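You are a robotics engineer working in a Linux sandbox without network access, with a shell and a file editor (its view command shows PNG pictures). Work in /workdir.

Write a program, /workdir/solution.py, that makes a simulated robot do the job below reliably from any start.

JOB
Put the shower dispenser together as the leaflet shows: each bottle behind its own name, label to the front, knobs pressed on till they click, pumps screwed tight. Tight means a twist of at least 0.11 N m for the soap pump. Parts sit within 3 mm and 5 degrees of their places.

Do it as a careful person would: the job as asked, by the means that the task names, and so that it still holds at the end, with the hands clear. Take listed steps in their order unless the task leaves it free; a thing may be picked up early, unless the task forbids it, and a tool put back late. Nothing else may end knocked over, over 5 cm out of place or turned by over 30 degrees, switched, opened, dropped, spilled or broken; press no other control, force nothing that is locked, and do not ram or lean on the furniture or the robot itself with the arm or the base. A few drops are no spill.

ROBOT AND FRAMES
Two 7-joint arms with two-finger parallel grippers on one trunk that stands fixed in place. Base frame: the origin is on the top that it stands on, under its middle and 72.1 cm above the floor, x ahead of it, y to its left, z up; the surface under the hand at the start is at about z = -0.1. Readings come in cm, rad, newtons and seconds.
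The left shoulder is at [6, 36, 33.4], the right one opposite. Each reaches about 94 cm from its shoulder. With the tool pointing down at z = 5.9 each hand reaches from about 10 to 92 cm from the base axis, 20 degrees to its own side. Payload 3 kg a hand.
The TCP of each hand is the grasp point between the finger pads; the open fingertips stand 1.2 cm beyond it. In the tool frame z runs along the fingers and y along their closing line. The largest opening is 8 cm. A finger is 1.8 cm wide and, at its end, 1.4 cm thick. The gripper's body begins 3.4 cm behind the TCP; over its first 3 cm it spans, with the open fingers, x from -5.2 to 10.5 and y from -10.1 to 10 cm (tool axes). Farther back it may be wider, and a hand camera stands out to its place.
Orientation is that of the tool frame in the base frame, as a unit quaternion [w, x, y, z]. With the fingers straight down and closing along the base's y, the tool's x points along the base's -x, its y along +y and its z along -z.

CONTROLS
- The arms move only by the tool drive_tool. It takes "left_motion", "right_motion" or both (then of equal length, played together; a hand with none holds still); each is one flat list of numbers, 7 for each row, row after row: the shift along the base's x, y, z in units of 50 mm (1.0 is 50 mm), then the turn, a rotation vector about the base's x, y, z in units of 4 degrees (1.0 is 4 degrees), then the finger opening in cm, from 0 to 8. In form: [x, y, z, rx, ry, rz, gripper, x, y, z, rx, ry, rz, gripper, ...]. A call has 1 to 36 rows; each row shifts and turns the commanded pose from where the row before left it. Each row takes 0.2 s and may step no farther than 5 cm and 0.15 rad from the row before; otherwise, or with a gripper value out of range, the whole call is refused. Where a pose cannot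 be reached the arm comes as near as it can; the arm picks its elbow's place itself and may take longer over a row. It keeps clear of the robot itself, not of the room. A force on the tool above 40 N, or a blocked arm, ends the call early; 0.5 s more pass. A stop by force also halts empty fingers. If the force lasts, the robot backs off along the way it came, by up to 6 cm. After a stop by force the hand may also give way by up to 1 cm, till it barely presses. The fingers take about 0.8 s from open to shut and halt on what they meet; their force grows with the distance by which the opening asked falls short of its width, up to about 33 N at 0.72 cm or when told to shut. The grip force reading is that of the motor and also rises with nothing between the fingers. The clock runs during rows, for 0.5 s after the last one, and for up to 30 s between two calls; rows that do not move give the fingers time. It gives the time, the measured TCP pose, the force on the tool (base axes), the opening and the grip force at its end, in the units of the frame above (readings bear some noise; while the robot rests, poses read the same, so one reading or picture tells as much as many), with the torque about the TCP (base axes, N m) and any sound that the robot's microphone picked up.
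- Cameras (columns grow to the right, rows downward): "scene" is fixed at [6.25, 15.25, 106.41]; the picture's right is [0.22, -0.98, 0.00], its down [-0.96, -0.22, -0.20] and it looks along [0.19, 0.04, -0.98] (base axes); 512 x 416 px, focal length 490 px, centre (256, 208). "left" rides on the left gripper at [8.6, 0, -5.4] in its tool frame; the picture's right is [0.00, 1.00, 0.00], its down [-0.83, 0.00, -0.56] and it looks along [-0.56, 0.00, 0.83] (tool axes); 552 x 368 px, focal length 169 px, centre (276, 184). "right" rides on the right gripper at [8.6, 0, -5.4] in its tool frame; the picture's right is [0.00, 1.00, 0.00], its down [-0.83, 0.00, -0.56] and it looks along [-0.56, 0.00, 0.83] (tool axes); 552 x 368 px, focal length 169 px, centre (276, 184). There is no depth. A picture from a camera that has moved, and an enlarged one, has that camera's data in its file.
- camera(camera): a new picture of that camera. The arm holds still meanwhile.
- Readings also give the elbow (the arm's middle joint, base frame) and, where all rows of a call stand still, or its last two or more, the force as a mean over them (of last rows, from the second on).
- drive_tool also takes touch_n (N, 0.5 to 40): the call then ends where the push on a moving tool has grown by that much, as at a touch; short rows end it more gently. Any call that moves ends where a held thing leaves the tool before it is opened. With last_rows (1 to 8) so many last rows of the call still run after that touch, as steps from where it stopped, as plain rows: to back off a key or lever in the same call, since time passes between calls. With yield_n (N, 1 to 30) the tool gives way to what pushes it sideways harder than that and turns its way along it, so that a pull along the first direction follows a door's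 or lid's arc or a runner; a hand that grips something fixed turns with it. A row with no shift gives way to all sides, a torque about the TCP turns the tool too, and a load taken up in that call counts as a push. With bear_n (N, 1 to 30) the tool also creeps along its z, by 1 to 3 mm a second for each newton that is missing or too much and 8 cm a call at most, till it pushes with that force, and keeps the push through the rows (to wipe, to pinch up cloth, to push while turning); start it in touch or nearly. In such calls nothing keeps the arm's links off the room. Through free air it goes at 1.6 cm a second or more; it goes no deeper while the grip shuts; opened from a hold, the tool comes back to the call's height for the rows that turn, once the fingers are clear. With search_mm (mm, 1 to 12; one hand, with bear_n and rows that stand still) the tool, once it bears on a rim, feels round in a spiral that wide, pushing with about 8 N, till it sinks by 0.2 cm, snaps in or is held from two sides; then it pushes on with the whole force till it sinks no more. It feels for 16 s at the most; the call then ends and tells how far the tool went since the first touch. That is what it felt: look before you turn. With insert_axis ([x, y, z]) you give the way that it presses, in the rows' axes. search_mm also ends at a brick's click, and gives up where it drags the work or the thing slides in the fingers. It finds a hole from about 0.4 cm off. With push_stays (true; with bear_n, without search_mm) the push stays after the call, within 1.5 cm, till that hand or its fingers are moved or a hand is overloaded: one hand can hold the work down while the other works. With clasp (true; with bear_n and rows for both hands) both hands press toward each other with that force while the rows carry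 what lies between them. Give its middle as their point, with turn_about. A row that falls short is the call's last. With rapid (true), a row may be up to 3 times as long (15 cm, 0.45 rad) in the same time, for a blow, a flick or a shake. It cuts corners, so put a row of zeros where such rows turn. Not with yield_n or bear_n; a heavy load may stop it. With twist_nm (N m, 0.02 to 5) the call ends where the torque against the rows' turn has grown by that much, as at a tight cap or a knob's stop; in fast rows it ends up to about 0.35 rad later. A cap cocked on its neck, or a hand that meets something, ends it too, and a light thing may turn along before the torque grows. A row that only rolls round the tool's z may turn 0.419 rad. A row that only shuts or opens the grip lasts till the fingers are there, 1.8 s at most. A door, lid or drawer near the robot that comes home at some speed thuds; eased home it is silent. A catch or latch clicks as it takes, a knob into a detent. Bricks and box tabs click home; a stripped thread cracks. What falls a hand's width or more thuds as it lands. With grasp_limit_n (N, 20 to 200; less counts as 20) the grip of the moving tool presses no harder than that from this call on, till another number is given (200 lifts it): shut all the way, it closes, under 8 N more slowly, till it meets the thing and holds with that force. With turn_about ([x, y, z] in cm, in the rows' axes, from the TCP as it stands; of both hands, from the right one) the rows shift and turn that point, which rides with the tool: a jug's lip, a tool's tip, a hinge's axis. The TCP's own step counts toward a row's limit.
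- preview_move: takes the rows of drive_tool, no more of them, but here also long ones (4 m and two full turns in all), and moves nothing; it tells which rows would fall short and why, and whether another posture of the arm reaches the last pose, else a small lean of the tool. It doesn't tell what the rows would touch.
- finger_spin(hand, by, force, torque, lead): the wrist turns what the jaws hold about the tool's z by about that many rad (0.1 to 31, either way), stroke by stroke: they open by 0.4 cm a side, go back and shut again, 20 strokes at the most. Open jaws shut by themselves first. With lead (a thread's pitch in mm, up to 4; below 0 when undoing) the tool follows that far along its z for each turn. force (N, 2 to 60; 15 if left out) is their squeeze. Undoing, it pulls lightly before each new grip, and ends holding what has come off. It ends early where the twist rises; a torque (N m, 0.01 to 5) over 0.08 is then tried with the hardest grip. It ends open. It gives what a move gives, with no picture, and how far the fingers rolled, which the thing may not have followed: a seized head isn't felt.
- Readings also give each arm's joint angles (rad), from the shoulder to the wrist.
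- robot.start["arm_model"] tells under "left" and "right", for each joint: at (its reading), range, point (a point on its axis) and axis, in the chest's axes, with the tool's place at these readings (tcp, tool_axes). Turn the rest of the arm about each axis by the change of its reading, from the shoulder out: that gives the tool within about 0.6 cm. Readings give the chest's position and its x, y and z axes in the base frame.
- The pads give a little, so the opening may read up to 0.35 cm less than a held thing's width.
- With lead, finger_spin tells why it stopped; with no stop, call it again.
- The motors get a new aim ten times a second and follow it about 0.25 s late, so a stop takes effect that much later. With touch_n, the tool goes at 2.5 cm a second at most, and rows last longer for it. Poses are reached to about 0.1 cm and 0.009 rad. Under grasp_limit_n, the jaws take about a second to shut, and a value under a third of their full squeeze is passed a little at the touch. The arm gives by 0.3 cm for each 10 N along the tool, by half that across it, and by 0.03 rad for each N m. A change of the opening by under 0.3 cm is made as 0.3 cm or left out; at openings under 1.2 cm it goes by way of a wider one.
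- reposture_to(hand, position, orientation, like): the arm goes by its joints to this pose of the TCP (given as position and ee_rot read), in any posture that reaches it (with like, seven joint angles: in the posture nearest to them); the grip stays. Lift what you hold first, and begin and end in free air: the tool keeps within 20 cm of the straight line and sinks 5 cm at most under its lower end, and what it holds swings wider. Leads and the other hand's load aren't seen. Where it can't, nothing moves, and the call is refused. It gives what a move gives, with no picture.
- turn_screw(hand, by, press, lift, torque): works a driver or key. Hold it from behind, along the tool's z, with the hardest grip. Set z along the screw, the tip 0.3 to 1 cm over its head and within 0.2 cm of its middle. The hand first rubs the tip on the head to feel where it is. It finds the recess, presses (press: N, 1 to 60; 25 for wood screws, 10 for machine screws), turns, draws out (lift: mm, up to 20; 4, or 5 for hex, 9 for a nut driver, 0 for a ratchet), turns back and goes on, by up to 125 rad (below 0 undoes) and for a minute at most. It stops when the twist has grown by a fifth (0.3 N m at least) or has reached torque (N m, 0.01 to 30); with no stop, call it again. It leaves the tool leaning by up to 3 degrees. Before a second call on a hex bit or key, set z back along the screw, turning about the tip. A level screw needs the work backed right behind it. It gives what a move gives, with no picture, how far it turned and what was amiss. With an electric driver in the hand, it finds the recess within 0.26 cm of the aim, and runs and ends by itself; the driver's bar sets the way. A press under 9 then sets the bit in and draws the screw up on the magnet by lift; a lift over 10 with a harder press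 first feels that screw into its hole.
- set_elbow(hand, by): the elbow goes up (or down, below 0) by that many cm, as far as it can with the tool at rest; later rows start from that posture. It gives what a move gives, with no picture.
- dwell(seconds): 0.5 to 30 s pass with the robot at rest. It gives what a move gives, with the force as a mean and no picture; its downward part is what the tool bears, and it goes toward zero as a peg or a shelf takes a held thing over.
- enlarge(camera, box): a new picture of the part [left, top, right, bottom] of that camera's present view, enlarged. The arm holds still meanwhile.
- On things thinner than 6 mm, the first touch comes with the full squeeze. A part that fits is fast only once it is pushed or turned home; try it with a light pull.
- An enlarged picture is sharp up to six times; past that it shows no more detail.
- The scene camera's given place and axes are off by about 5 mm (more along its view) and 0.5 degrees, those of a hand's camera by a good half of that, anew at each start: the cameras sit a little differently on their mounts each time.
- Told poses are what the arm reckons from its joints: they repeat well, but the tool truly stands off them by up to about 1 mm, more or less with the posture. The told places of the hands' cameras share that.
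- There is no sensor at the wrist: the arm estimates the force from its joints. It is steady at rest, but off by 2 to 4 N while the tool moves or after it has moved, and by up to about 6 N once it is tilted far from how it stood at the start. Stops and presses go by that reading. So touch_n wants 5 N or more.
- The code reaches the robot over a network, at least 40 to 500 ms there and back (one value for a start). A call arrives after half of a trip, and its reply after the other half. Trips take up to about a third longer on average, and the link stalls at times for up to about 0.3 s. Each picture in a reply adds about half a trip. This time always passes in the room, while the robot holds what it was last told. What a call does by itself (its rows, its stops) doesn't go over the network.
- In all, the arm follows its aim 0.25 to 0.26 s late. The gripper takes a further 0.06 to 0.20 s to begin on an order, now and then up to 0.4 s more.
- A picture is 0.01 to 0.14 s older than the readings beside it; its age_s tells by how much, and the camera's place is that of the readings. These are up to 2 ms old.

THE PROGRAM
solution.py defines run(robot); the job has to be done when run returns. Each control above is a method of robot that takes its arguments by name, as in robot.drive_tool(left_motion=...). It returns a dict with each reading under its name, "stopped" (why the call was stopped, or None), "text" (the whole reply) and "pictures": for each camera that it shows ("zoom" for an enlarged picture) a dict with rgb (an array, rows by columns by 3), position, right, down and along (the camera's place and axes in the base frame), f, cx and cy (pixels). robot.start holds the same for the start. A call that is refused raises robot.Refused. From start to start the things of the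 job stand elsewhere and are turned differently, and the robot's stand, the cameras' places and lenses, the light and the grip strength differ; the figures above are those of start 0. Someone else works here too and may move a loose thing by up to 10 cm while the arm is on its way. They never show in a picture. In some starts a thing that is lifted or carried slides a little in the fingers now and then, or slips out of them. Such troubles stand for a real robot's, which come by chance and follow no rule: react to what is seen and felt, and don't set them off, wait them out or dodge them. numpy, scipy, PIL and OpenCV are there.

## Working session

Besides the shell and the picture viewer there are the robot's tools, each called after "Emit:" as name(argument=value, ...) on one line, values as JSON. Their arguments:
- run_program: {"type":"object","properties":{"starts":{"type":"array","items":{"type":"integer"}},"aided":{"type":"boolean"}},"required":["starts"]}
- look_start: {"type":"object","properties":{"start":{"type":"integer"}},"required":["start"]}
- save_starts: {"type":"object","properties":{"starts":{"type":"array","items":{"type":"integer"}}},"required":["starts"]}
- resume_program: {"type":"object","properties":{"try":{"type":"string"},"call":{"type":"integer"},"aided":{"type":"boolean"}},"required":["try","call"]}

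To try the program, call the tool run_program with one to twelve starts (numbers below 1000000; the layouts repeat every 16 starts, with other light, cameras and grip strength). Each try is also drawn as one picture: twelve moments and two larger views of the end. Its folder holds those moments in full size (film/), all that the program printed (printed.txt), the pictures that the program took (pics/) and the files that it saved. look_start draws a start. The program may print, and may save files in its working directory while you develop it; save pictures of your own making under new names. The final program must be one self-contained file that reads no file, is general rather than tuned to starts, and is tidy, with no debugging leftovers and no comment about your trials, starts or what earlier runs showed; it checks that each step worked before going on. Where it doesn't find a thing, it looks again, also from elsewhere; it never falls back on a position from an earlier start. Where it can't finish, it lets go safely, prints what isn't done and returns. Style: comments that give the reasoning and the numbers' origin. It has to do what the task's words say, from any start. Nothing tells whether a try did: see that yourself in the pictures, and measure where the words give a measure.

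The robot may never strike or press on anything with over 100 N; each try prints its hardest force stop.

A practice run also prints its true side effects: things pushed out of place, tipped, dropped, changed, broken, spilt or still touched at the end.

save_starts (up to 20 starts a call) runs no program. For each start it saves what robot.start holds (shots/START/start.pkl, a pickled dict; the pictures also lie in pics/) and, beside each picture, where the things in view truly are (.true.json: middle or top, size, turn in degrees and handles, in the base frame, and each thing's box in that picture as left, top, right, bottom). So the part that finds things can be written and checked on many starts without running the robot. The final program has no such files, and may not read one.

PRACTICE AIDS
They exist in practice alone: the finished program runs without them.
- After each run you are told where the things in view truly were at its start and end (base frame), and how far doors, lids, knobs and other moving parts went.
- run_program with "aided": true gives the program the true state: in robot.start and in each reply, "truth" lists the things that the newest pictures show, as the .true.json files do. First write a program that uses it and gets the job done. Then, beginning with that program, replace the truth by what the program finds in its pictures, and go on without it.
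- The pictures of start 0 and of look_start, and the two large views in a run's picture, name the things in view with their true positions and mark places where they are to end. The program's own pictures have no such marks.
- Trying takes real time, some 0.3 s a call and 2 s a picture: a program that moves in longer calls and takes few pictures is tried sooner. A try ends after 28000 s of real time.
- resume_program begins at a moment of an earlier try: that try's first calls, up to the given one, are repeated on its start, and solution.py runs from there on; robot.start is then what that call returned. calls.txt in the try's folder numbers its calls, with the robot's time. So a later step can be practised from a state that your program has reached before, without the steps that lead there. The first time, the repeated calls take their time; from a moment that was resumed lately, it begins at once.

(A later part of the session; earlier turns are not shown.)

Emit:
run_program(starts=[0,1,4,5,6,7,9,10,11,12,13,14], aided=true)

```text
start 0: the program ran to its end; ended at 1140 s after 594 calls; force stops 0; side effects: none; picture: runs/027_start0/film.png
truly, at the start (base frame, cm): dispenser caddy middle [39.4, 28.3, 5.9], turned -102.0 degrees; drip dish middle [16.3, 7.1, 0.6], turned -77.0 degrees; shampoo bottle middle [28.1, 55.7, 5.8], turned -43.0 degrees; conditioner bottle middle [14.3, 57.1, 5.8], turned -129.0 degrees; body wash bottle middle [28.8, 44.9, 5.8], turned -89.0 degrees; locking bar middle [37.1, 56.2, 1.2], turned -84.0 degrees; lock knob middle [23.1, 6.1, 0.9], turned -102.0 degrees; lock knob middle [36.1, -1.5, 0.9], turned -98.0 degrees; soap pump middle [41.9, 6.4, 7.1], turned -84.0 degrees; soap pump middle [42.6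, -0.5, 7.1], turned -84.0 degrees; soap pump middle [43.3, -7.5, 7.1], turned -84.0 degrees; leaflet middle [59.0, 33.9, 13.1], turned -85.0 degrees
truly, at the end (base frame, cm): dispenser caddy middle [39.4, 28.3, 5.9], turned -102.0 degrees; drip dish middle [36.6, 29.0, 1.4], turned 78.0 degrees; shampoo bottle middle [43.0, 34.5, 6.6], turned -103.0 degrees; conditioner bottle middle [41.6, 27.9, 6.6], turned -103.0 degrees; body wash bottle middle [40.2, 21.2, 6.6], turned -103.0 degrees; locking bar middle [41.6, 27.9, 10.1], turned -102.0 degrees; lock knob middle [43.8, 38.4, 11.5], turned -23.0 degrees; lock knob middle [39.4, 17.3, 11.5], turned -47.0 degrees; soap pump middle [39.2, 21.4, 8.6], turned -104.0 degrees; soap pump middle [42.0, 34.7, 8.6], turned -103.0 degrees; soap pump middle [40.6, 28.1, 8.6], turned -102.0 degrees; leaflet middle [59.0, 33.9, 13.1], turned -85.0 degrees
body wash bottle: the body wash bottle is not where it was
pump: the hand has no room to turn the pump
pump: the hand has no room to turn the pump
pump: the hand has no room to turn the pump
pump: the hand has no room to turn the pump
The dispenser is put together.

start 1: the program ran to its end; ended at 222 s after 133 calls; force stops 0; side effects: none; picture: runs/027_start1/film.png
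truly, at the start (base frame, cm): dispenser caddy middle [37.7, 24.5, 5.5], turned -68.0 degrees; drip dish middle [22.1, 9.9, 0.3], turned -81.0 degrees; shampoo bottle middle [20.1, 53.1, 5.5], turned -82.0 degrees; conditioner bottle middle [27.5, 64.0, 5.5], turned -132.0 degrees; body wash bottle middle [29.6, 42.9, 5.5], turned -104.0 degrees; locking bar middle [38.9, 53.1, 0.8], turned -91.0 degrees; lock knob middle [34.8, 7.3, 0.5], turned -99.0 degrees; lock knob middle [29.6, 5.3, 0.5], turned -114.0 degrees; soap pump middle [38.3, 3.1, 6.8], turned -91.0 degrees; soap pump middle [38.2, -3.9, 6.8], turned -91.0 degrees; soap pump middle [38.1, -10.9, 6.8], turned -91.0 degrees; leaflet middle [59.4, 28.4, 12.8], turned -89.0 degrees
truly, at the end (base frame, cm): dispenser caddy middle [37.7, 24.5, 5.5], turned -68.0 degrees; drip dish middle [35.2, 23.5, 1.1], turned -68.0 degrees; shampoo bottle middle [20.1, 53.1, 5.5], turned -82.0 degrees; conditioner bottle middle [27.5, 64.0, 5.5], turned -132.0 degrees; body wash bottle middle [29.6, 42.9, 5.5], turned -104.0 degrees; locking bar middle [38.9, 53.1, 0.8], turned -91.0 degrees; lock knob middle [34.8, 7.3, 0.5], turned -99.0 degrees; lock knob middle [29.6, 5.3, 0.5], turned -114.0 degrees; soap pump middle [38.3, 3.1, 6.8], turned -91.0 degrees; soap pump middle [38.2, -3.9, 6.8], turned -91.0 degrees; soap pump middle [38.1, -10.9, 6.8], turned -91.0 degrees
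shampoo bottle: the label of the shampoo bottle was not seen
shampoo bottle: the label of the shampoo bottle was not seen
shampoo bottle: the label of the shampoo bottle was not seen
shampoo bottle: the label of the shampoo bottle was not seen
shampoo bottle: the label of the shampoo bottle was not seen
shampoo bottle: the label of the shampoo bottle was not seen
shampoo bottle: the label of the shampoo bottle was not seen
shampoo bottle: the label of the shampoo bottle was not seen
Stopped: the shampoo bottle could not be fitted.
Not done: shampoo bottle, conditioner bottle, body wash bottle, locking bar, knob, knob, pump, pump, pump

start 4: the program ran to its end; ended at 85 s after 56 calls; force stops 0; side effects: sd drip is still touched; picture: runs/027_start4/film.png
truly, at the start (base frame, cm): dispenser caddy middle [39.7, -20.9, 6.0], turned -63.0 degrees; drip dish middle [21.3, -45.5, 0.7], turned -73.0 degrees; shampoo bottle middle [31.1, 10.2, 5.9], turned -77.0 degrees; conditioner bottle middle [19.7, 11.1, 5.9], turned -118.0 degrees; body wash bottle middle [22.7, -3.3, 5.9], turned -79.0 degrees; locking bar middle [44.3, 10.0, 1.3], turned -96.0 degrees; lock knob middle [23.1, -30.2, 1.0], turned -125.0 degrees; lock knob middle [29.9, -47.1, 1.0], turned -107.0 degrees; soap pump middle [39.5, -40.5, 7.2], turned -95.0 degrees; soap pump middle [38.8, -47.5, 7.2], turned -95.0 degrees; soap pump middle [38.2, -54.5, 7.2], turned -95.0 degrees; leaflet middle [63.5, -32.3, 13.2], turned -95.0 degrees
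truly, at the end (base frame, cm): dispenser caddy middle [39.7, -20.9, 6.0], turned -63.0 degrees; drip dish middle [24.0, -55.0, 20.0], turned -38.0 degrees; shampoo bottle middle [31.1, 10.2, 5.9], turned -77.0 degrees; conditioner bottle middle [19.7, 11.1, 5.9], turned -118.0 degrees; body wash bottle middle [22.7, -3.3, 5.9], turned -79.0 degrees; locking bar middle [44.3, 10.0, 1.3], turned -96.0 degrees; lock knob middle [23.1, -30.2, 1.0], turned -125.0 degrees; lock knob middle [29.9, -47.1, 1.0], turned -107.0 degrees; soap pump middle [39.5, -40.5, 7.2], turned -95.0 degrees; soap pump middle [38.8, -47.5, 7.2], turned -95.0 degrees; soap pump middle [38.2, -54.5, 7.2], turned -95.0 degrees
drip dish: the drip dish cannot be brought to its place as it is held
drip dish: the drip dish cannot be brought to its place as it is held
drip dish: the drip dish cannot be brought to its place as it is held
drip dish: the drip dish cannot be brought to its place as it is held
drip dish: the drip dish cannot be brought to its place as it is held
drip dish: the drip dish cannot be brought to its place as it is held
drip dish: the drip dish cannot be brought to its place as it is held
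drip dish: the drip dish cannot be brought to its place as it is held
Stopped: the drip dish could not be fitted.
Stopped: the drip dish cannot be brought to its place as it is held.
Not done: drip dish, shampoo bottle, conditioner bottle, body wash bottle, locking bar, knob, knob, pump, pump, pump

start 5: the program ran to its end; ended at 373 s after 234 calls; force stops 0; side effects: none; picture: runs/027_start5/film.png
truly, at the start (base frame, cm): dispenser caddy middle [29.7, -21.5, 5.9], turned -74.0 degrees; drip dish middle [20.1, -53.7, 0.6], turned -96.0 degrees; shampoo bottle middle [14.5, -3.4, 5.8], turned -66.0 degrees; conditioner bottle middle [20.9, 10.4, 5.8], turned -86.0 degrees; body wash bottle middle [15.5, -12.6, 5.8], turned -84.0 degrees; locking bar middle [37.3, 5.4, 1.2], turned -93.0 degrees; lock knob middle [31.0, -39.0, 0.9], turned -97.0 degrees; soap pump middle [34.7, -44.5, 7.1], turned -93.0 degrees; soap pump middle [34.3, -51.5, 7.1], turned -93.0 degrees; soap pump middle [34.0, -58.5, 7.1], turned -93.0 degrees; leaflet middle [52.8, -14.6, 13.1], turned -92.0 degrees
truly, at the end (base frame, cm): dispenser caddy middle [29.7, -21.5, 5.9], turned -74.0 degrees; drip dish middle [13.5, -77.4, 0.6], turned -104.0 degrees; shampoo bottle middle [14.5, -3.4, 5.8], turned -66.0 degrees; conditioner bottle middle [20.9, 10.4, 5.8], turned -86.0 degrees; body wash bottle middle [15.5, -12.6, 5.8], turned -84.0 degrees; locking bar middle [37.3, 5.4, 1.2], turned -93.0 degrees; lock knob middle [31.0, -39.0, 0.9], turned -97.0 degrees; lock knob middle [14.9, -46.6, 0.9], turned -87.0 degrees; soap pump middle [34.7, -44.5, 7.1], turned -93.0 degrees; soap pump middle [34.3, -51.5, 7.1], turned -93.0 degrees;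 soap pump middle [34.0, -58.5, 7.1], turned -93.0 degrees; leaflet middle [52.8, -14.6, 13.1], turned -92.0 degrees
drip dish: the drip dish slipped out of the fingers
drip dish: the drip dish slipped out of the fingers
Stopped: the drip dish could not be fitted.
Not done: drip dish, shampoo bottle, conditioner bottle, body wash bottle, locking bar, knob, knob, pump, pump, pump

start 6: the program ran to its end; ended at 123 s after 69 calls; force stops 0; side effects: sd drip is still touched; picture: runs/027_start6/film.png
truly, at the start (base frame, cm): dispenser caddy middle [36.9, -14.2, 5.8], turned -105.0 degrees; drip dish middle [24.1, -42.4, 0.5], turned -68.0 degrees; shampoo bottle middle [17.1, 12.4, 5.7], turned -72.0 degrees; conditioner bottle middle [31.4, 14.9, 5.7], turned -136.0 degrees; body wash bottle middle [19.5, 1.8, 5.7], turned -119.0 degrees; locking bar middle [39.6, 14.7, 1.1], turned -90.0 degrees; lock knob middle [34.0, -33.8, 0.8], turned -70.0 degrees; lock knob middle [33.2, -40.7, 0.8], turned -122.0 degrees; soap pump middle [39.9, -35.3, 7.0], turned -90.0 degrees; soap pump middle [39.9, -42.3, 7.0], turned -90.0 degrees; soap pump middle [40.0, -49.3, 7.0], turned -90.0 degrees; leaflet middle [60.9, -15.6, 13.1], turned -81.0 degrees
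truly, at the end (base frame, cm): dispenser caddy middle [36.9, -14.2, 5.8], turned -105.0 degrees; drip dish middle [32.3, -51.9, 21.5], turned -72.0 degrees; shampoo bottle middle [17.1, 12.4, 5.7], turned -72.0 degrees; conditioner bottle middle [31.4, 14.9, 5.7], turned -136.0 degrees; body wash bottle middle [19.5, 1.8, 5.7], turned -119.0 degrees; locking bar middle [39.6, 14.7, 1.1], turned -90.0 degrees; lock knob middle [34.0, -33.8, 0.8], turned -70.0 degrees; lock knob middle [33.2, -40.7, 0.8], turned -122.0 degrees; soap pump middle [39.9, -35.3, 7.0], turned -90.0 degrees; soap pump middle [39.9, -42.3, 7.0], turned -90.0 degrees; soap pump middle [40.0, -49.3, 7.0], turned -90.0 degrees
drip dish: the drip dish cannot be brought to its place as it is held
drip dish: the drip dish cannot be brought to its place as it is held
drip dish: the drip dish cannot be brought to its place as it is held
drip dish: the drip dish cannot be brought to its place as it is held
drip dish: the drip dish cannot be brought to its place as it is held
drip dish: the drip dish cannot be brought to its place as it is held
drip dish: the drip dish cannot be brought to its place as it is held
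drip dish: the drip dish cannot be brought to its place as it is held
Stopped: the drip dish could not be fitted.
Stopped: the drip dish cannot be brought to its place as it is held.
Not done: drip dish, shampoo bottle, conditioner bottle, body wash bottle, locking bar, knob, knob, pump, pump, pump

start 7: the program ran to its end; ended at 435 s after 209 calls; force stops 0; side effects: none; picture: runs/027_start7/film.png
truly, at the start (base frame, cm): dispenser caddy middle [33.5, -24.8, 5.2], turned -98.0 degrees; drip dish middle [17.9, -46.3, -0.1], turned -94.0 degrees; shampoo bottle middle [18.1, 6.4, 5.1], turned -72.0 degrees; conditioner bottle middle [14.1, 15.3, 5.1], turned -76.0 degrees; body wash bottle middle [13.9, -10.7, 5.1], turned -60.0 degrees; locking bar middle [36.3, 6.3, 0.5], turned -92.0 degrees; lock knob middle [28.1, -43.2, 0.2], turned -92.0 degrees; lock knob middle [24.5, -52.4, 0.2], turned -115.0 degrees; soap pump middle [34.6, -43.7, 6.4], turned -92.0 degrees; soap pump middle [34.4, -50.7, 6.4], turned -92.0 degrees; soap pump middle [34.2, -57.7, 6.4], turned -92.0 degrees; leaflet middle [58.3, -19.9, 12.4], turned -97.0 degrees
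truly, at the end (base frame, cm): dispenser caddy middle [33.5, -24.8, 5.2], turned -98.0 degrees; drip dish middle [17.9, -76.8, -0.1], turned -128.0 degrees; shampoo bottle middle [18.1, 6.4, 5.1], turned -72.0 degrees; conditioner bottle middle [14.1, 15.3, 5.1], turned -76.0 degrees; body wash bottle middle [13.9, -10.7, 5.1], turned -60.0 degrees; locking bar middle [36.3, 6.3, 0.5], turned -92.0 degrees; lock knob middle [28.1, -43.2, 0.2], turned -92.0 degrees; lock knob middle [24.5, -52.4, 0.2], turned -115.0 degrees; soap pump middle [34.6, -43.7, 6.4], turned -92.0 degrees; soap pump middle [34.4, -50.7, 6.4], turned -92.0 degrees; soap pump middle [34.2, -57.7, 6.4], turned -92.0 degrees
drip dish: stopped in row 4 (right hand): the force on the tool changed by as much as was asked; the commanded pose now lies on th
drip dish: the drip dish is not where it was
drip dish: the drip dish is not where it was
drip dish: the drip dish is not where it was
Stopped: the drip dish could not be fitted.
Not done: drip dish, shampoo bottle, conditioner bottle, body wash bottle, locking bar, knob, knob, pump, pump, pump

start 9: the program ran to its end; ended at 552 s after 286 calls; force stops 0; side effects: none; picture: runs/027_start9/film.png
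truly, at the start (base frame, cm): dispenser caddy middle [26.9, -14.1, 5.6], turned -53.0 degrees; drip dish middle [33.3, -41.6, 0.3], turned -73.0 degrees; shampoo bottle middle [6.1, 9.6, 5.5], turned -8.0 degrees; conditioner bottle middle [-3.8, 19.7, 5.5], turned -77.0 degrees; body wash bottle middle [5.6, -10.1, 5.5], turned -34.0 degrees; locking bar middle [12.8, 15.5, 0.9], turned -42.0 degrees; lock knob middle [42.9, -26.8, 0.6], turned -42.0 degrees; lock knob middle [43.8, -34.7, 0.6], turned -44.0 degrees; soap pump middle [46.3, -21.3, 6.8], turned -47.0 degrees; soap pump middle [51.0, -26.5, 6.8], turned -47.0 degrees; soap pump middle [55.8, -31.6, 6.8], turned -47.0 degrees; leaflet middle [44.0, 5.2, 12.9], turned -50.0 degrees
truly, at the end (base frame, cm): dispenser caddy middle [26.9, -14.1, 5.6], turned -53.0 degrees; drip dish middle [24.8, -15.9, 1.4], turned -53.0 degrees; shampoo bottle middle [24.6, -7.3, 6.3], turned -52.0 degrees; conditioner bottle middle [-25.3, 20.0, 2.2], turned 111.0 degrees; body wash bottle middle [5.6, -10.1, 5.5], turned -34.0 degrees; locking bar middle [12.8, 15.5, 0.9], turned -42.0 degrees; lock knob middle [42.9, -26.8, 0.6], turned -42.0 degrees; lock knob middle [43.8, -34.7, 0.6], turned -44.0 degrees; soap pump middle [46.3, -21.3, 6.8], turned -47.0 degrees; soap pump middle [51.0, -26.5, 6.8], turned -47.0 degrees; soap pump middle [55.8, -31.6, 6.8], turned -47.0 degrees; leaflet middle [44.0, 5.2, 12.9], turned -50.0 degrees
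conditioner bottle: the conditioner bottle slipped out of the fingers
conditioner bottle: the label of the conditioner bottle was not seen
conditioner bottle: the label of the conditioner bottle was not seen
conditioner bottle: the label of the conditioner bottle was not seen
conditioner bottle: the label of the conditioner bottle was not seen
conditioner bottle: the conditioner bottle is not where it was
Stopped: the conditioner bottle could not be fitted.
Not done: conditioner bottle, body wash bottle, locking bar, knob, knob, pump, pump, pump

start 10: the program ran to its end; ended at 186 s after 104 calls; force stops 0; side effects: sd drip is still touched; picture: runs/027_start10/film.png
truly, at the start (base frame, cm): dispenser caddy middle [39.2, -21.3, 5.2], turned -67.0 degrees; drip dish middle [17.7, -44.0, 0.0], turned -101.0 degrees; shampoo bottle middle [19.3, 9.8, 5.2], turned -54.0 degrees; conditioner bottle middle [34.0, 10.6, 5.2], turned -116.0 degrees; body wash bottle middle [22.4, -10.3, 5.2], turned -109.0 degrees; locking bar middle [42.4, 10.1, 0.5], turned -95.0 degrees; lock knob middle [32.0, -37.0, 0.2], turned -69.0 degrees; lock knob middle [28.5, -45.1, 0.2], turned -115.0 degrees; soap pump middle [37.3, -40.4, 6.5], turned -96.0 degrees; soap pump middle [36.6, -47.3, 6.5], turned -96.0 degrees; soap pump middle [35.9, -54.3, 6.5], turned -96.0 degrees; leaflet middle [61.9, -19.2, 12.5], turned -96.0 degrees
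truly, at the end (base frame, cm): dispenser caddy middle [39.2, -21.3, 5.2], turned -67.0 degrees; drip dish middle [14.3, -59.3, 16.1], turned -159.0 degrees; shampoo bottle middle [19.3, 9.8, 5.2], turned -54.0 degrees; conditioner bottle middle [34.0, 10.6, 5.2], turned -116.0 degrees; body wash bottle middle [22.4, -10.3, 5.2], turned -109.0 degrees; locking bar middle [42.4, 10.1, 0.5], turned -95.0 degrees; lock knob middle [32.0, -37.0, 0.2], turned -69.0 degrees; soap pump middle [37.3, -40.4, 6.5], turned -96.0 degrees; soap pump middle [36.6, -47.3, 6.5], turned -96.0 degrees; soap pump middle [35.9, -54.3, 6.5], turned -96.0 degrees
drip dish: the drip dish is not where it was
drip dish: the drip dish slipped out of the fingers
drip dish: the drip dish cannot be brought to its place as it is held
drip dish: the drip dish cannot be brought to its place as it is held
drip dish: the drip dish cannot be brought to its place as it is held
drip dish: the drip dish cannot be brought to its place as it is held
drip dish: the drip dish cannot be brought to its place as it is held
drip dish: the drip dish cannot be brought to its place as it is held
Stopped: the drip dish could not be fitted.
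Stopped: the drip dish cannot be brought to its place as it is held.
Not done: drip dish, shampoo bottle, conditioner bottle, body wash bottle, locking bar, knob, knob, pump, pump, pump

start 11: the program ran to its end; ended at 83 s after 52 calls; force stops 0; side effects: none; picture: runs/027_start11/film.png
truly, at the start (base frame, cm): dispenser caddy middle [35.6, -16.7, 5.9], turned -96.0 degrees; drip dish middle [18.8, -31.8, 0.6], turned -110.0 degrees; shampoo bottle middle [20.5, -1.0, 5.8], turned -90.0 degrees; conditioner bottle middle [34.8, 9.1, 5.8], turned -86.0 degrees; body wash bottle middle [28.0, 1.5, 5.8], turned -79.0 degrees; locking bar middle [43.1, 9.4, 1.2], turned -93.0 degrees; lock knob middle [28.3, -39.8, 0.9], turned -87.0 degrees; lock knob middle [26.5, -48.6, 0.9], turned -60.0 degrees; soap pump middle [40.8, -40.6, 7.1], turned -93.0 degrees; soap pump middle [40.4, -47.6, 7.1], turned -93.0 degrees; soap pump middle [40.1, -54.6, 7.1], turned -93.0 degrees; leaflet middle [56.0, -23.5, 13.1], turned -93.0 degrees
truly, at the end (base frame, cm): dispenser caddy middle [31.5, -23.2, 5.9], turned -96.0 degrees; drip dish middle [18.8, -31.8, 0.6], turned -110.0 degrees; shampoo bottle middle [20.5, -1.0, 5.8], turned -90.0 degrees; conditioner bottle middle [34.8, 9.1, 5.8], turned -86.0 degrees; body wash bottle middle [28.0, 1.5, 5.8], turned -79.0 degrees; locking bar middle [43.1, 9.4, 1.2], turned -93.0 degrees; lock knob middle [28.3, -39.8, 0.9], turned -87.0 degrees; lock knob middle [26.5, -48.6, 0.9], turned -60.0 degrees; soap pump middle [40.8, -40.6, 7.1], turned -93.0 degrees; soap pump middle [40.4, -47.6, 7.1], turned -93.0 degrees; soap pump middle [40.1, -54.6, 7.1], turned -93.0 degrees; leaflet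 middle [56.0, -23.5, 13.1], turned -93.0 degrees
Stopped: the names on the caddy could not be read.
Not done: drip dish, shampoo bottle, conditioner bottle, body wash bottle, locking bar, knob, knob, pump, pump, pump

start 12: the program ran to its end; ended at 1017 s after 643 calls; force stops 0; side effects: none; picture: runs/027_start12/film.png
truly, at the start (base frame, cm): dispenser caddy middle [38.9, -13.1, 5.2], turned -110.0 degrees; drip dish middle [19.8, -33.3, 0.0], turned -58.0 degrees; shampoo bottle middle [18.7, 4.0, 5.2], turned -109.0 degrees; conditioner bottle middle [35.6, 21.9, 5.2], turned -112.0 degrees; body wash bottle middle [29.0, 9.6, 5.2], turned -81.0 degrees; locking bar middle [43.1, 14.1, 0.5], turned -87.0 degrees; lock knob middle [29.3, -32.0, 0.2], turned -92.0 degrees; lock knob middle [23.5, -45.7, 0.2], turned -107.0 degrees; soap pump middle [42.8, -36.4, 6.5], turned -90.0 degrees; soap pump middle [42.8, -43.4, 6.5], turned -90.0 degrees; soap pump middle [42.9, -50.4, 6.5], turned -90.0 degrees; leaflet middle [66.3, -13.4, 12.5], turned -87.0 degrees
truly, at the end (base frame, cm): dispenser caddy middle [38.9, -13.1, 5.2], turned -110.0 degrees; drip dish middle [36.2, -12.3, 1.0], turned 70.0 degrees; shampoo bottle middle [43.3, -7.5, 6.0], turned -111.0 degrees; conditioner bottle middle [41.0, -13.9, 6.0], turned -111.0 degrees; body wash bottle middle [38.7, -20.3, 6.0], turned -111.0 degrees; locking bar middle [41.0, -13.8, 9.5], turned -110.0 degrees; lock knob middle [37.3, -24.0, 10.9], turned -110.0 degrees; lock knob middle [44.7, -3.7, 10.9], turned -34.0 degrees; soap pump middle [40.1, -13.5, 8.0], turned -111.0 degrees; soap pump middle [42.4, -7.1, 8.0], turned -111.0 degrees; soap pump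 middle [37.8, -19.9, 8.0], turned -112.0 degrees; leaflet middle [66.3, -13.4, 12.5], turned -87.0 degrees
shampoo bottle: the label of the shampoo bottle was not seen
shampoo bottle: the label of the shampoo bottle was not seen
shampoo bottle: the label of the shampoo bottle was not seen
shampoo bottle: the shampoo bottle is not where it was
shampoo bottle: the shampoo bottle is not where it was
pump: the pump is not where it was
pump: the pump is not where it was
The dispenser is put together.

start 13: the program ran to its end; ended at 1026 s after 641 calls; force stops 0; side effects: none; picture: runs/027_start13/film.png
truly, at the start (base frame, cm): dispenser caddy middle [32.2, -19.0, 5.2], turned -80.0 degrees; drip dish middle [21.5, -50.3, 0.0], turned -104.0 degrees; shampoo bottle middle [27.9, 7.9, 5.2], turned -99.0 degrees; conditioner bottle middle [15.4, 7.2, 5.2], turned -127.0 degrees; body wash bottle middle [17.2, -11.4, 5.2], turned -60.0 degrees; locking bar middle [37.3, 8.7, 0.5], turned -92.0 degrees; lock knob middle [32.3, -35.0, 0.2], turned -100.0 degrees; lock knob middle [28.6, -39.1, 0.2], turned -105.0 degrees; soap pump middle [40.5, -41.4, 6.5], turned -87.0 degrees; soap pump middle [40.9, -48.4, 6.5], turned -87.0 degrees; soap pump middle [41.3, -55.4, 6.5], turned -87.0 degrees; leaflet middle [62.1, -29.9, 12.5], turned -81.0 degrees
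truly, at the end (base frame, cm): dispenser caddy middle [32.2, -19.0, 5.2], turned -80.0 degrees; drip dish middle [29.5, -19.5, 0.8], turned 100.0 degrees; shampoo bottle middle [33.2, -11.9, 6.0], turned -81.0 degrees; conditioner bottle middle [34.4, -18.6, 6.0], turned -81.0 degrees; body wash bottle middle [35.6, -25.3, 6.0], turned -81.0 degrees; locking bar middle [34.4, -18.7, 9.5], turned 100.0 degrees; lock knob middle [36.3, -29.2, 10.9], turned -149.0 degrees; lock knob middle [32.5, -8.0, 10.9], turned -152.0 degrees; soap pump middle [32.2, -12.1, 8.0], turned -81.0 degrees; soap pump middle [33.4, -18.8, 8.0], turned -81.0 degrees; soap pump middle [34.6, -25.5, 8.0], turned -81.0 degrees; leaflet middle [62.1, -29.9, 12.5], turned -81.0 degrees
drip dish: the drip dish is not where it was
body wash bottle: the body wash bottle is not where it was
locking bar: the locking bar did not go down into its place
The dispenser is put together.

start 14: the program ran to its end; ended at 387 s after 236 calls; force stops 2, the hardest at 40 N; side effects: none; picture: runs/027_start14/film.png
truly, at the start (base frame, cm): dispenser caddy middle [30.4, -16.5, 5.2], turned -78.0 degrees; drip dish middle [24.1, -45.7, -0.1], turned -69.0 degrees; shampoo bottle middle [12.2, 6.1, 5.1], turned -87.0 degrees; conditioner bottle middle [24.3, 13.7, 5.1], turned -66.0 degrees; body wash bottle middle [13.9, -4.0, 5.1], turned -85.0 degrees; locking bar middle [37.1, 14.1, 0.5], turned -80.0 degrees; lock knob middle [30.3, -32.2, 0.2], turned -77.0 degrees; lock knob middle [34.7, -49.1, 0.2], turned -88.0 degrees; soap pump middle [41.5, -36.6, 6.4], turned -85.0 degrees; soap pump middle [42.2, -43.6, 6.4], turned -85.0 degrees; soap pump middle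 [42.8, -50.6, 6.4], turned -85.0 degrees; leaflet middle [60.3, -3.1, 12.4], turned -90.0 degrees
truly, at the end (base frame, cm): dispenser caddy middle [30.4, -16.5, 5.2], turned -78.0 degrees; drip dish middle [27.6, -17.1, 0.7], turned 102.0 degrees; shampoo bottle middle [31.2, -9.5, 5.9], turned -79.0 degrees; conditioner bottle middle [32.6, -16.1, 5.9], turned -78.0 degrees; body wash bottle middle [13.9, -4.0, 5.1], turned -85.0 degrees; locking bar middle [37.1, 14.1, 0.5], turned -80.0 degrees; lock knob middle [30.3, -32.2, 0.2], turned -77.0 degrees; lock knob middle [34.7, -49.1, 0.2], turned -88.0 degrees; soap pump middle [41.5, -36.6, 6.4], turned -85.0 degrees; soap pump middle [42.2, -43.6, 6.4], turned -85.0 degrees; soap pump middle [42.8, -50.6, 6.4], turned -85.0 degrees
shampoo bottle: the shampoo bottle is not where it was
body wash bottle: the label of the body wash bottle was not seen
body wash bottle: the label of the body wash bottle was not seen
body wash bottle: the label of the body wash bottle was not seen
body wash bottle: the label of the body wash bottle was not seen
body wash bottle: the label of the body wash bottle was not seen
body wash bottle: the label of the body wash bottle was not seen
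body wash bottle: the label of the body wash bottle was not seen
body wash bottle: the label of the body wash bottle was not seen
Stopped: the body wash bottle could not be fitted.
Not done: body wash bottle, locking bar, knob, knob, pump, pump, pump
```

```bash
cd /workdir; for s in 4 6 10; do echo "=== $s"; sed -n '/checkpoint 0/,$p' runs/027_start$s/log.txt | grep -v "checkpoint t\|TROUBLE" | cut -c1-200 | head -32; done
```

```text
=== 4
checkpoint 0 call 36
take drip dish right 5.23 [0.00 -1.85 1.80 yaw 180.0 tilt 180.0] [-0.92  0.3   0.09  2.87 -2.34  0.04 -0.37]
   legs 4 drift [ 0.16  0.02 -0.09 -0.05 -0.21 -0.04  0.29]
find drip dish 0.61 [21.36 -45.54 0.15 yaw 107.6 tilt 0.0]
   width 0.2
   grip [ 0.09 -0.03  0.01] [0.63 3.24 0.16] 0.55
   no way no clear way for the right arm
   no way no clear way for the right arm
   no way no clear way for the right arm
   no way no clear way for the right arm
   no way no clear way for the right arm
   no way no clear way for the right arm
   no way no clear way for the right arm
   no way no clear way for the right arm
   no way no clear way for the right arm
drip dish: the drip dish cannot be brought to its place as it is held
   no way no clear way for the right arm
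   no way no clear way for the right arm
   no way no clear way for the right arm
   no way no clear way for the right arm
   no way no clear way for the right arm
   no way no clear way for the right arm
   no way no clear way for the right arm
   no way no clear way for the right arm
   no way no clear way for the right arm
drip dish: the drip dish cannot be brought to its place as it is held
   no way no clear way for the right arm
   no way no clear way for the right arm
   no way no clear way for the right arm
   no way no clear way for the right arm
   no way no clear way for the right arm
   no way no clear way for the right arm
=== 6
checkpoint 0 call 38
take drip dish left 2.21 [0.00 -1.85 1.80 yaw 180.0 tilt 171.4] [ 1.09  1.26  0.42  0.97 -0.54  0.85 -2.79]
   preview left hand would fall short: row 4, 5, 6, 7, 8, 9, 10, 11, 12, 20, 21, 22, 23, 24 (row 4: the arm would meet the other arm; short by 2.6 cm and 0.122 rad; another posture of the arm reaches 
take drip dish left 2.72 [0.00 -1.85 1.80 yaw -0.0 tilt 171.4] [ 1.09  1.26  0.42  0.97 -0.54  0.85  0.35]
   preview left hand would fall short: row 4 (row 4: the arm would meet the other arm; short by 3.2 cm and 0.035 rad; another posture of the arm reaches the last pose)
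take drip dish left 2.89 [3.50 -1.85 1.80 yaw 180.0 tilt 180.0] [ 1.15  1.17  0.29  1.06 -0.33  0.95 -2.86]
   preview left hand would fall short: row 8 (row 8: the arm would meet the robot's body; short by 0.5 cm and 0.017 rad; another posture of the arm reaches the last pose)
take drip dish left 3.1 [0.00 -1.85 1.80 yaw 180.0 tilt 162.8] [ 1.2   1.15  0.18  1.18 -0.35  0.54 -2.8 ]
   preview left hand would fall short: row 4 (row 4: the arm would meet the other arm; short by 2.0 cm and 0.035 rad; another posture of the arm reaches the last pose)
take drip dish right 4.09 [0.00 -1.85 1.80 yaw -0.0 tilt 180.0] [ 0.18  0.31 -0.1   2.86  2.24  0.04 -0.97]
   legs 3 drift [-0.21  0.03  0.14 -0.06  0.21 -0.05 -0.28]
find drip dish 0.69 [24.09 -42.37 -0.07 yaw 112.1 tilt 0.0]
   width 0.21
   grip [-0.01 -0.03  0.05] [-0.02  0.88 -0.37] 0.74
   no way no clear way for the right arm
   no way no clear way for the right arm
   no way no clear way for the right arm
   no way no clear way for the right arm
   no way no clear way for the right arm
   no way no clear way for the right arm
   no way no clear way for the right arm
   no way no clear way for the right arm
   no way no clear way for the right arm
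drip dish: the drip dish cannot be brought to its place as it is held
   no way no clear way for the right arm
   no way no clear way for the right arm
   no way no clear way for the right arm
   no way no clear way for the right arm
   no way no clear way for the right arm
   no way no clear way for the right arm
   no way no clear way for the right arm
   no way no clear way for the right arm
=== 10
checkpoint 0 call 37
RELAY
take drip dish right 4.66 [-7.00 -1.85 1.80 yaw 180.0 tilt 171.4] [-1.31  0.38 -0.07  2.87 -1.97 -0.09 -0.8 ]
   legs 3 drift [ 0.04  0.   -0.04 -0.    0.01 -0.01 -0.  ]
find drip dish 0.0 None
drip dish: the drip dish is not where it was
find drip dish 0.61 [22.74 -41.78 -0.65 yaw 79.4 tilt 0.0]
take drip dish left 5.4 [0.00 -1.85 1.80 yaw 180.0 tilt 171.4] [ 1.06  1.32  0.51  0.91 -0.55  0.88 -3.39]
   preview left hand would fall short: row 7, 8, 9, 10, 11, 12, 13, 14, 15, 16, 24 (row 7: the arm would meet the other arm; short by 1.0 cm and 0.07 rad; another posture of the arm reaches the last p
take drip dish right 6.97 [-7.00 -1.85 1.80 yaw 180.0 tilt 180.0] [-1.15  0.34  0.14  2.84 -2.18  0.06 -0.22]
   legs 2 drift [-0.05  0.01  0.04  0.   -0.01  0.01 -0.  ]
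find drip dish 0.55 [22.88 -41.79 -0.65 yaw 79.6 tilt 0.0]
   width 0.23
drip dish: the drip dish slipped out of the fingers
find drip dish 0.57 [22.72 -43.39 -0.65 yaw 72.3 tilt 0.0]
take drip dish left 5.16 [0.00 -1.85 1.80 yaw -0.0 tilt 162.8] [ 1.26  1.27  0.11  0.95  0.1   0.69 -0.67]
   preview left hand would fall short: row 6, 7, 8, 9, 10, 11, 12 (row 6: the arm would meet the robot's body; short by 1.1 cm and 0.017 rad; another posture of the arm reaches the last pose)
take drip dish right 6.43 [-3.50 -1.85 1.80 yaw -0.0 tilt 180.0] [ 0.22  0.35 -0.37  2.89  2.11  0.14 -0.37]
   legs 4 drift [-0.54  0.02  0.43 -0.08  0.25 -0.12 -0.37]
find drip dish 0.6 [22.76 -43.36 -0.64 yaw 72.1 tilt 0.0]
   width 0.23
   grip [ 0.09 -0.01 -0.01] [0.82 0.01 0.32] 0.81
   no way no clear way for the right arm
   no way no clear way for the right arm
   no way no clear way for the right arm
   no way no clear way for the right arm
   no way no clear way for the right arm
   no way no clear way for the right arm
   no way no clear way for the right arm
   no way no clear way for the right arm
   no way no clear way for the right arm
drip dish: the drip dish cannot be brought to its place as it is held
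```

```bash
cd /workdir && for s in 5 7; do echo "=== $s"; sed -n '/checkpoint 0/,$p' runs/027_start$s/log.txt | grep -v "checkpoint t\|legs" | cut -c1-170 | head -50; done
```

```text
=== 5
checkpoint 0 call 34
RELAY
take drip dish right 2.64 [0.00 1.85 1.80 yaw -0.0 tilt 145.6] [-0.67  0.27 -0.36  2.85  0.73  0.69 -0.09]
find drip dish 0.56 [20.06 -53.68 -0.02 yaw 84.1 tilt 0.0]
   width 0.2
   grip [-0.2  -0.1   0.19] [ 0.99 -0.21  0.43] 0.82
   grip [-0.19 -0.02  0.22] [ 0.19 -0.35  0.18] 0.81
   lowered [-0.05 -0.03 0.25 yaw -0.1 tilt 0.4] [ 2.7 -1.2  1.9] True
RELAY
take drip dish right 0.1 [0.00 1.85 1.80 yaw -0.0 tilt 180.0] [-0.47  0.54 -0.    2.27  0.    0.33  0.81]
find drip dish 0.59 [54.54 -59.32 0.00 yaw 106.2 tilt 0.0]
   width 0.2
   grip [-0.05 -0.03  0.03] [ 0.1   0.64 -0.02] 0.73
drip dish: the drip dish slipped out of the fingers
TROUBLE at call 78
find drip dish 0.65 [54.44 -59.38 -0.02 yaw 136.3 tilt 0.0]
RELAY
take drip dish right 0.3 [0.00 1.85 1.80 yaw 180.0 tilt 180.0] [-0.48  0.56 -0.    2.24  0.    0.34 -2.86]
find drip dish 0.53 [54.51 -59.40 -0.01 yaw 136.5 tilt 0.0]
   width 0.2
   grip [-0.02  0.06  0.  ] [-0.09  0.47  0.18] 0.76
   grip [-0.01 -0.04  0.02] [0.19 0.15 0.03] 0.75
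   lowered [-0.02 0.02 0.00 yaw -0.1 tilt 0.5] [1.6 0.9 0.7] True
RELAY
take drip dish right 0.04 [0.00 1.85 1.80 yaw 180.0 tilt 180.0] [-0.47  0.54 -0.    2.27  0.    0.33 -2.33]
find drip dish 0.54 [54.46 -59.48 -0.01 yaw 106.3 tilt 0.0]
   width 0.2
   grip [-0.03  0.01 -0.03] [0.36 0.24 0.04] 0.74
   grip [ 0.01 -0.02  0.05] [0.13 0.15 0.05] 0.77
   lowered [-0.02 -0.07 -0.02 yaw 0.1 tilt 0.4] [ 0.  -1.   2.1] True
RELAY
take drip dish right 0.32 [0.00 1.85 1.80 yaw -0.0 tilt 180.0] [-0.46  0.54 -0.    2.28  0.    0.32  1.35]
find drip dish 0.55 [54.41 -59.41 -0.01 yaw 76.7 tilt 0.0]
   width 0.2
drip dish: the drip dish slipped out of the fingers
TROUBLE at call 151
find drip dish 0.77 [54.75 -59.26 -0.02 yaw 77.9 tilt 0.0]
RELAY
take drip dish right 0.1 [0.00 1.85 1.80 yaw -0.0 tilt 180.0] [-0.45  0.54 -0.    2.28  0.    0.32  1.33]
find drip dish 0.52 [54.68 -59.37 -0.00 yaw 77.9 tilt 0.0]
   width 0.2
   grip [-0.01  0.03  0.02] [-0.4   0.56 -0.38] 0.74
   grip [ 0.   -0.01 -0.02] [-0.16 -0.29  0.01] 0.76
   lowered [-0.05 -0.08 0.03 yaw 0.1 tilt 0.2] [-0.2  0.6  1.3] True
RELAY
take drip dish right 0.32 [0.00 -1.85 1.80 yaw 180.0 tilt 180.0] [-1.37  0.41  0.    2.56  0.    0.16 -2.18]
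find drip dish 0.65 [13.51 -77.44 0.00 yaw 46.4 tilt 0.0]
   width 0.2
   grip [-0.04  0.01 -0.02] [-0.42 -0.05 -0.11] 0.8
   grip [0.01 0.01 0.05] [-0.03  0.65 -0.12] 0.81
=== 7
checkpoint 0 call 49
RELAY
take drip dish right 3.87 [-3.50 -1.85 1.80 yaw 180.0 tilt 171.4] [-1.2   0.38 -0.08  2.87 -1.95 -0.09 -0.84]
take drip dish right 4.03 [-7.00 -1.85 1.80 yaw -0.0 tilt 145.6] [-0.98  0.28 -0.05  2.85  0.61  0.62 -0.01]
find drip dish 0.58 [17.83 -46.33 -0.69 yaw 86.2 tilt 0.0]
drip dish: stopped in row 4 (right hand): the force on the tool changed by as much as was asked; the commanded pose now lies on the row's line, as far along as the tool g
TROUBLE at call 61
RELAY
take drip dish right 4.1 [-3.50 -1.85 1.80 yaw -0.0 tilt 171.4] [-1.07  0.34  0.5   2.91  1.84 -0.03 -0.79]
find drip dish 0.51 [17.69 -48.00 -0.68 yaw 86.3 tilt 0.0]
drip dish: the drip dish is not where it was
TROUBLE at call 73
RELAY
take drip dish right 3.78 [-3.50 -1.85 1.80 yaw -0.0 tilt 171.4] [-1.63  0.5   0.92  2.92  1.56 -0.28 -0.67]
find drip dish 0.46 [17.59 -49.75 -0.68 yaw 86.3 tilt 0.0]
drip dish: the drip dish is not where it was
TROUBLE at call 84
take drip dish right 5.75 [-3.50 -1.85 1.80 yaw 180.0 tilt 154.2] [-0.8   0.24 -0.12  2.92  0.79  0.46 -3.22]
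find drip dish 0.0 None
drip dish: the drip dish is not where it was
TROUBLE at call 96
find drip dish 0.61 [17.85 -46.28 -0.68 yaw 87.3 tilt 0.0]
RELAY
take drip dish right 4.21 [-7.00 -1.85 1.80 yaw -0.0 tilt 154.2] [-0.41  0.28 -0.45  2.9   0.93  0.54 -0.18]
find drip dish 0.62 [17.82 -46.27 -0.68 yaw 86.2 tilt 0.0]
   width 0.22
   grip [ 0.11 -0.03  0.01] [-0.21  0.23  0.31] 0.71
   grip [-0.1   0.   -0.04] [ 0.01 -0.26 -0.32] 0.81
   lowered [-0.07 0.05 -0.03 yaw 0.2 tilt 0.3] [0.7 0.4 5.1] True
RELAY
take drip dish right 0.1 [0.00 1.85 1.80 yaw -0.0 tilt 180.0] [-1.32  0.44 -0.    2.56  0.    0.15 -0.66]
find drip dish 0.68 [17.79 -76.68 -0.69 yaw 142.2 tilt 0.0]
   width 0.22
   grip [-0.01 -0.04  0.05] [ 0.07  0.46 -0.42] 0.76
   grip [ 0.01 -0.03  0.01] [-0.02 -0.3   0.06] 0.77
   lowered [0.05 0.01 -0.05 yaw 0.3 tilt 0.3] [0.3 0.3 0.7] True
RELAY
take drip dish right 0.31 [0.00 -1.85 1.80 yaw 180.0 tilt 180.0] [-1.24  0.42 -0.    2.6   0.    0.12 -3.2 ]
find drip dish 0.67 [17.88 -76.61 -0.69 yaw 112.1 tilt 0.0]
   width 0.22
   grip [ 0.   -0.06  0.04] [ 0.32  0.44 -0.62] 0.79
   grip [-0.01 -0.    0.02] [-0.01 -0.04  0.22] 0.79
   lowered [-0.08 -0.01 -0.06 yaw 0.0 tilt 0.2] [ 1.1 -1.   1.1] True
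RELAY
take drip dish right 0.3 [0.00 1.85 1.80 yaw -0.0 tilt 180.0] [-1.33  0.41 -0.    2.61 -0.    0.11  0.38]
find drip dish 0.64 [17.77 -76.76 -0.69 yaw 81.8 tilt 0.0]
   width 0.22
   grip [-0.05 -0.03  0.06] [ 0.38  0.41 -0.16] 0.73
   grip [ 0.06 -0.01 -0.02] [-0.22 -0.33  0.05] 0.78
   lowered [-0.06 0.01 0.00 yaw 0.2 tilt 0.2] [0.8 2.4 3. ] True
```

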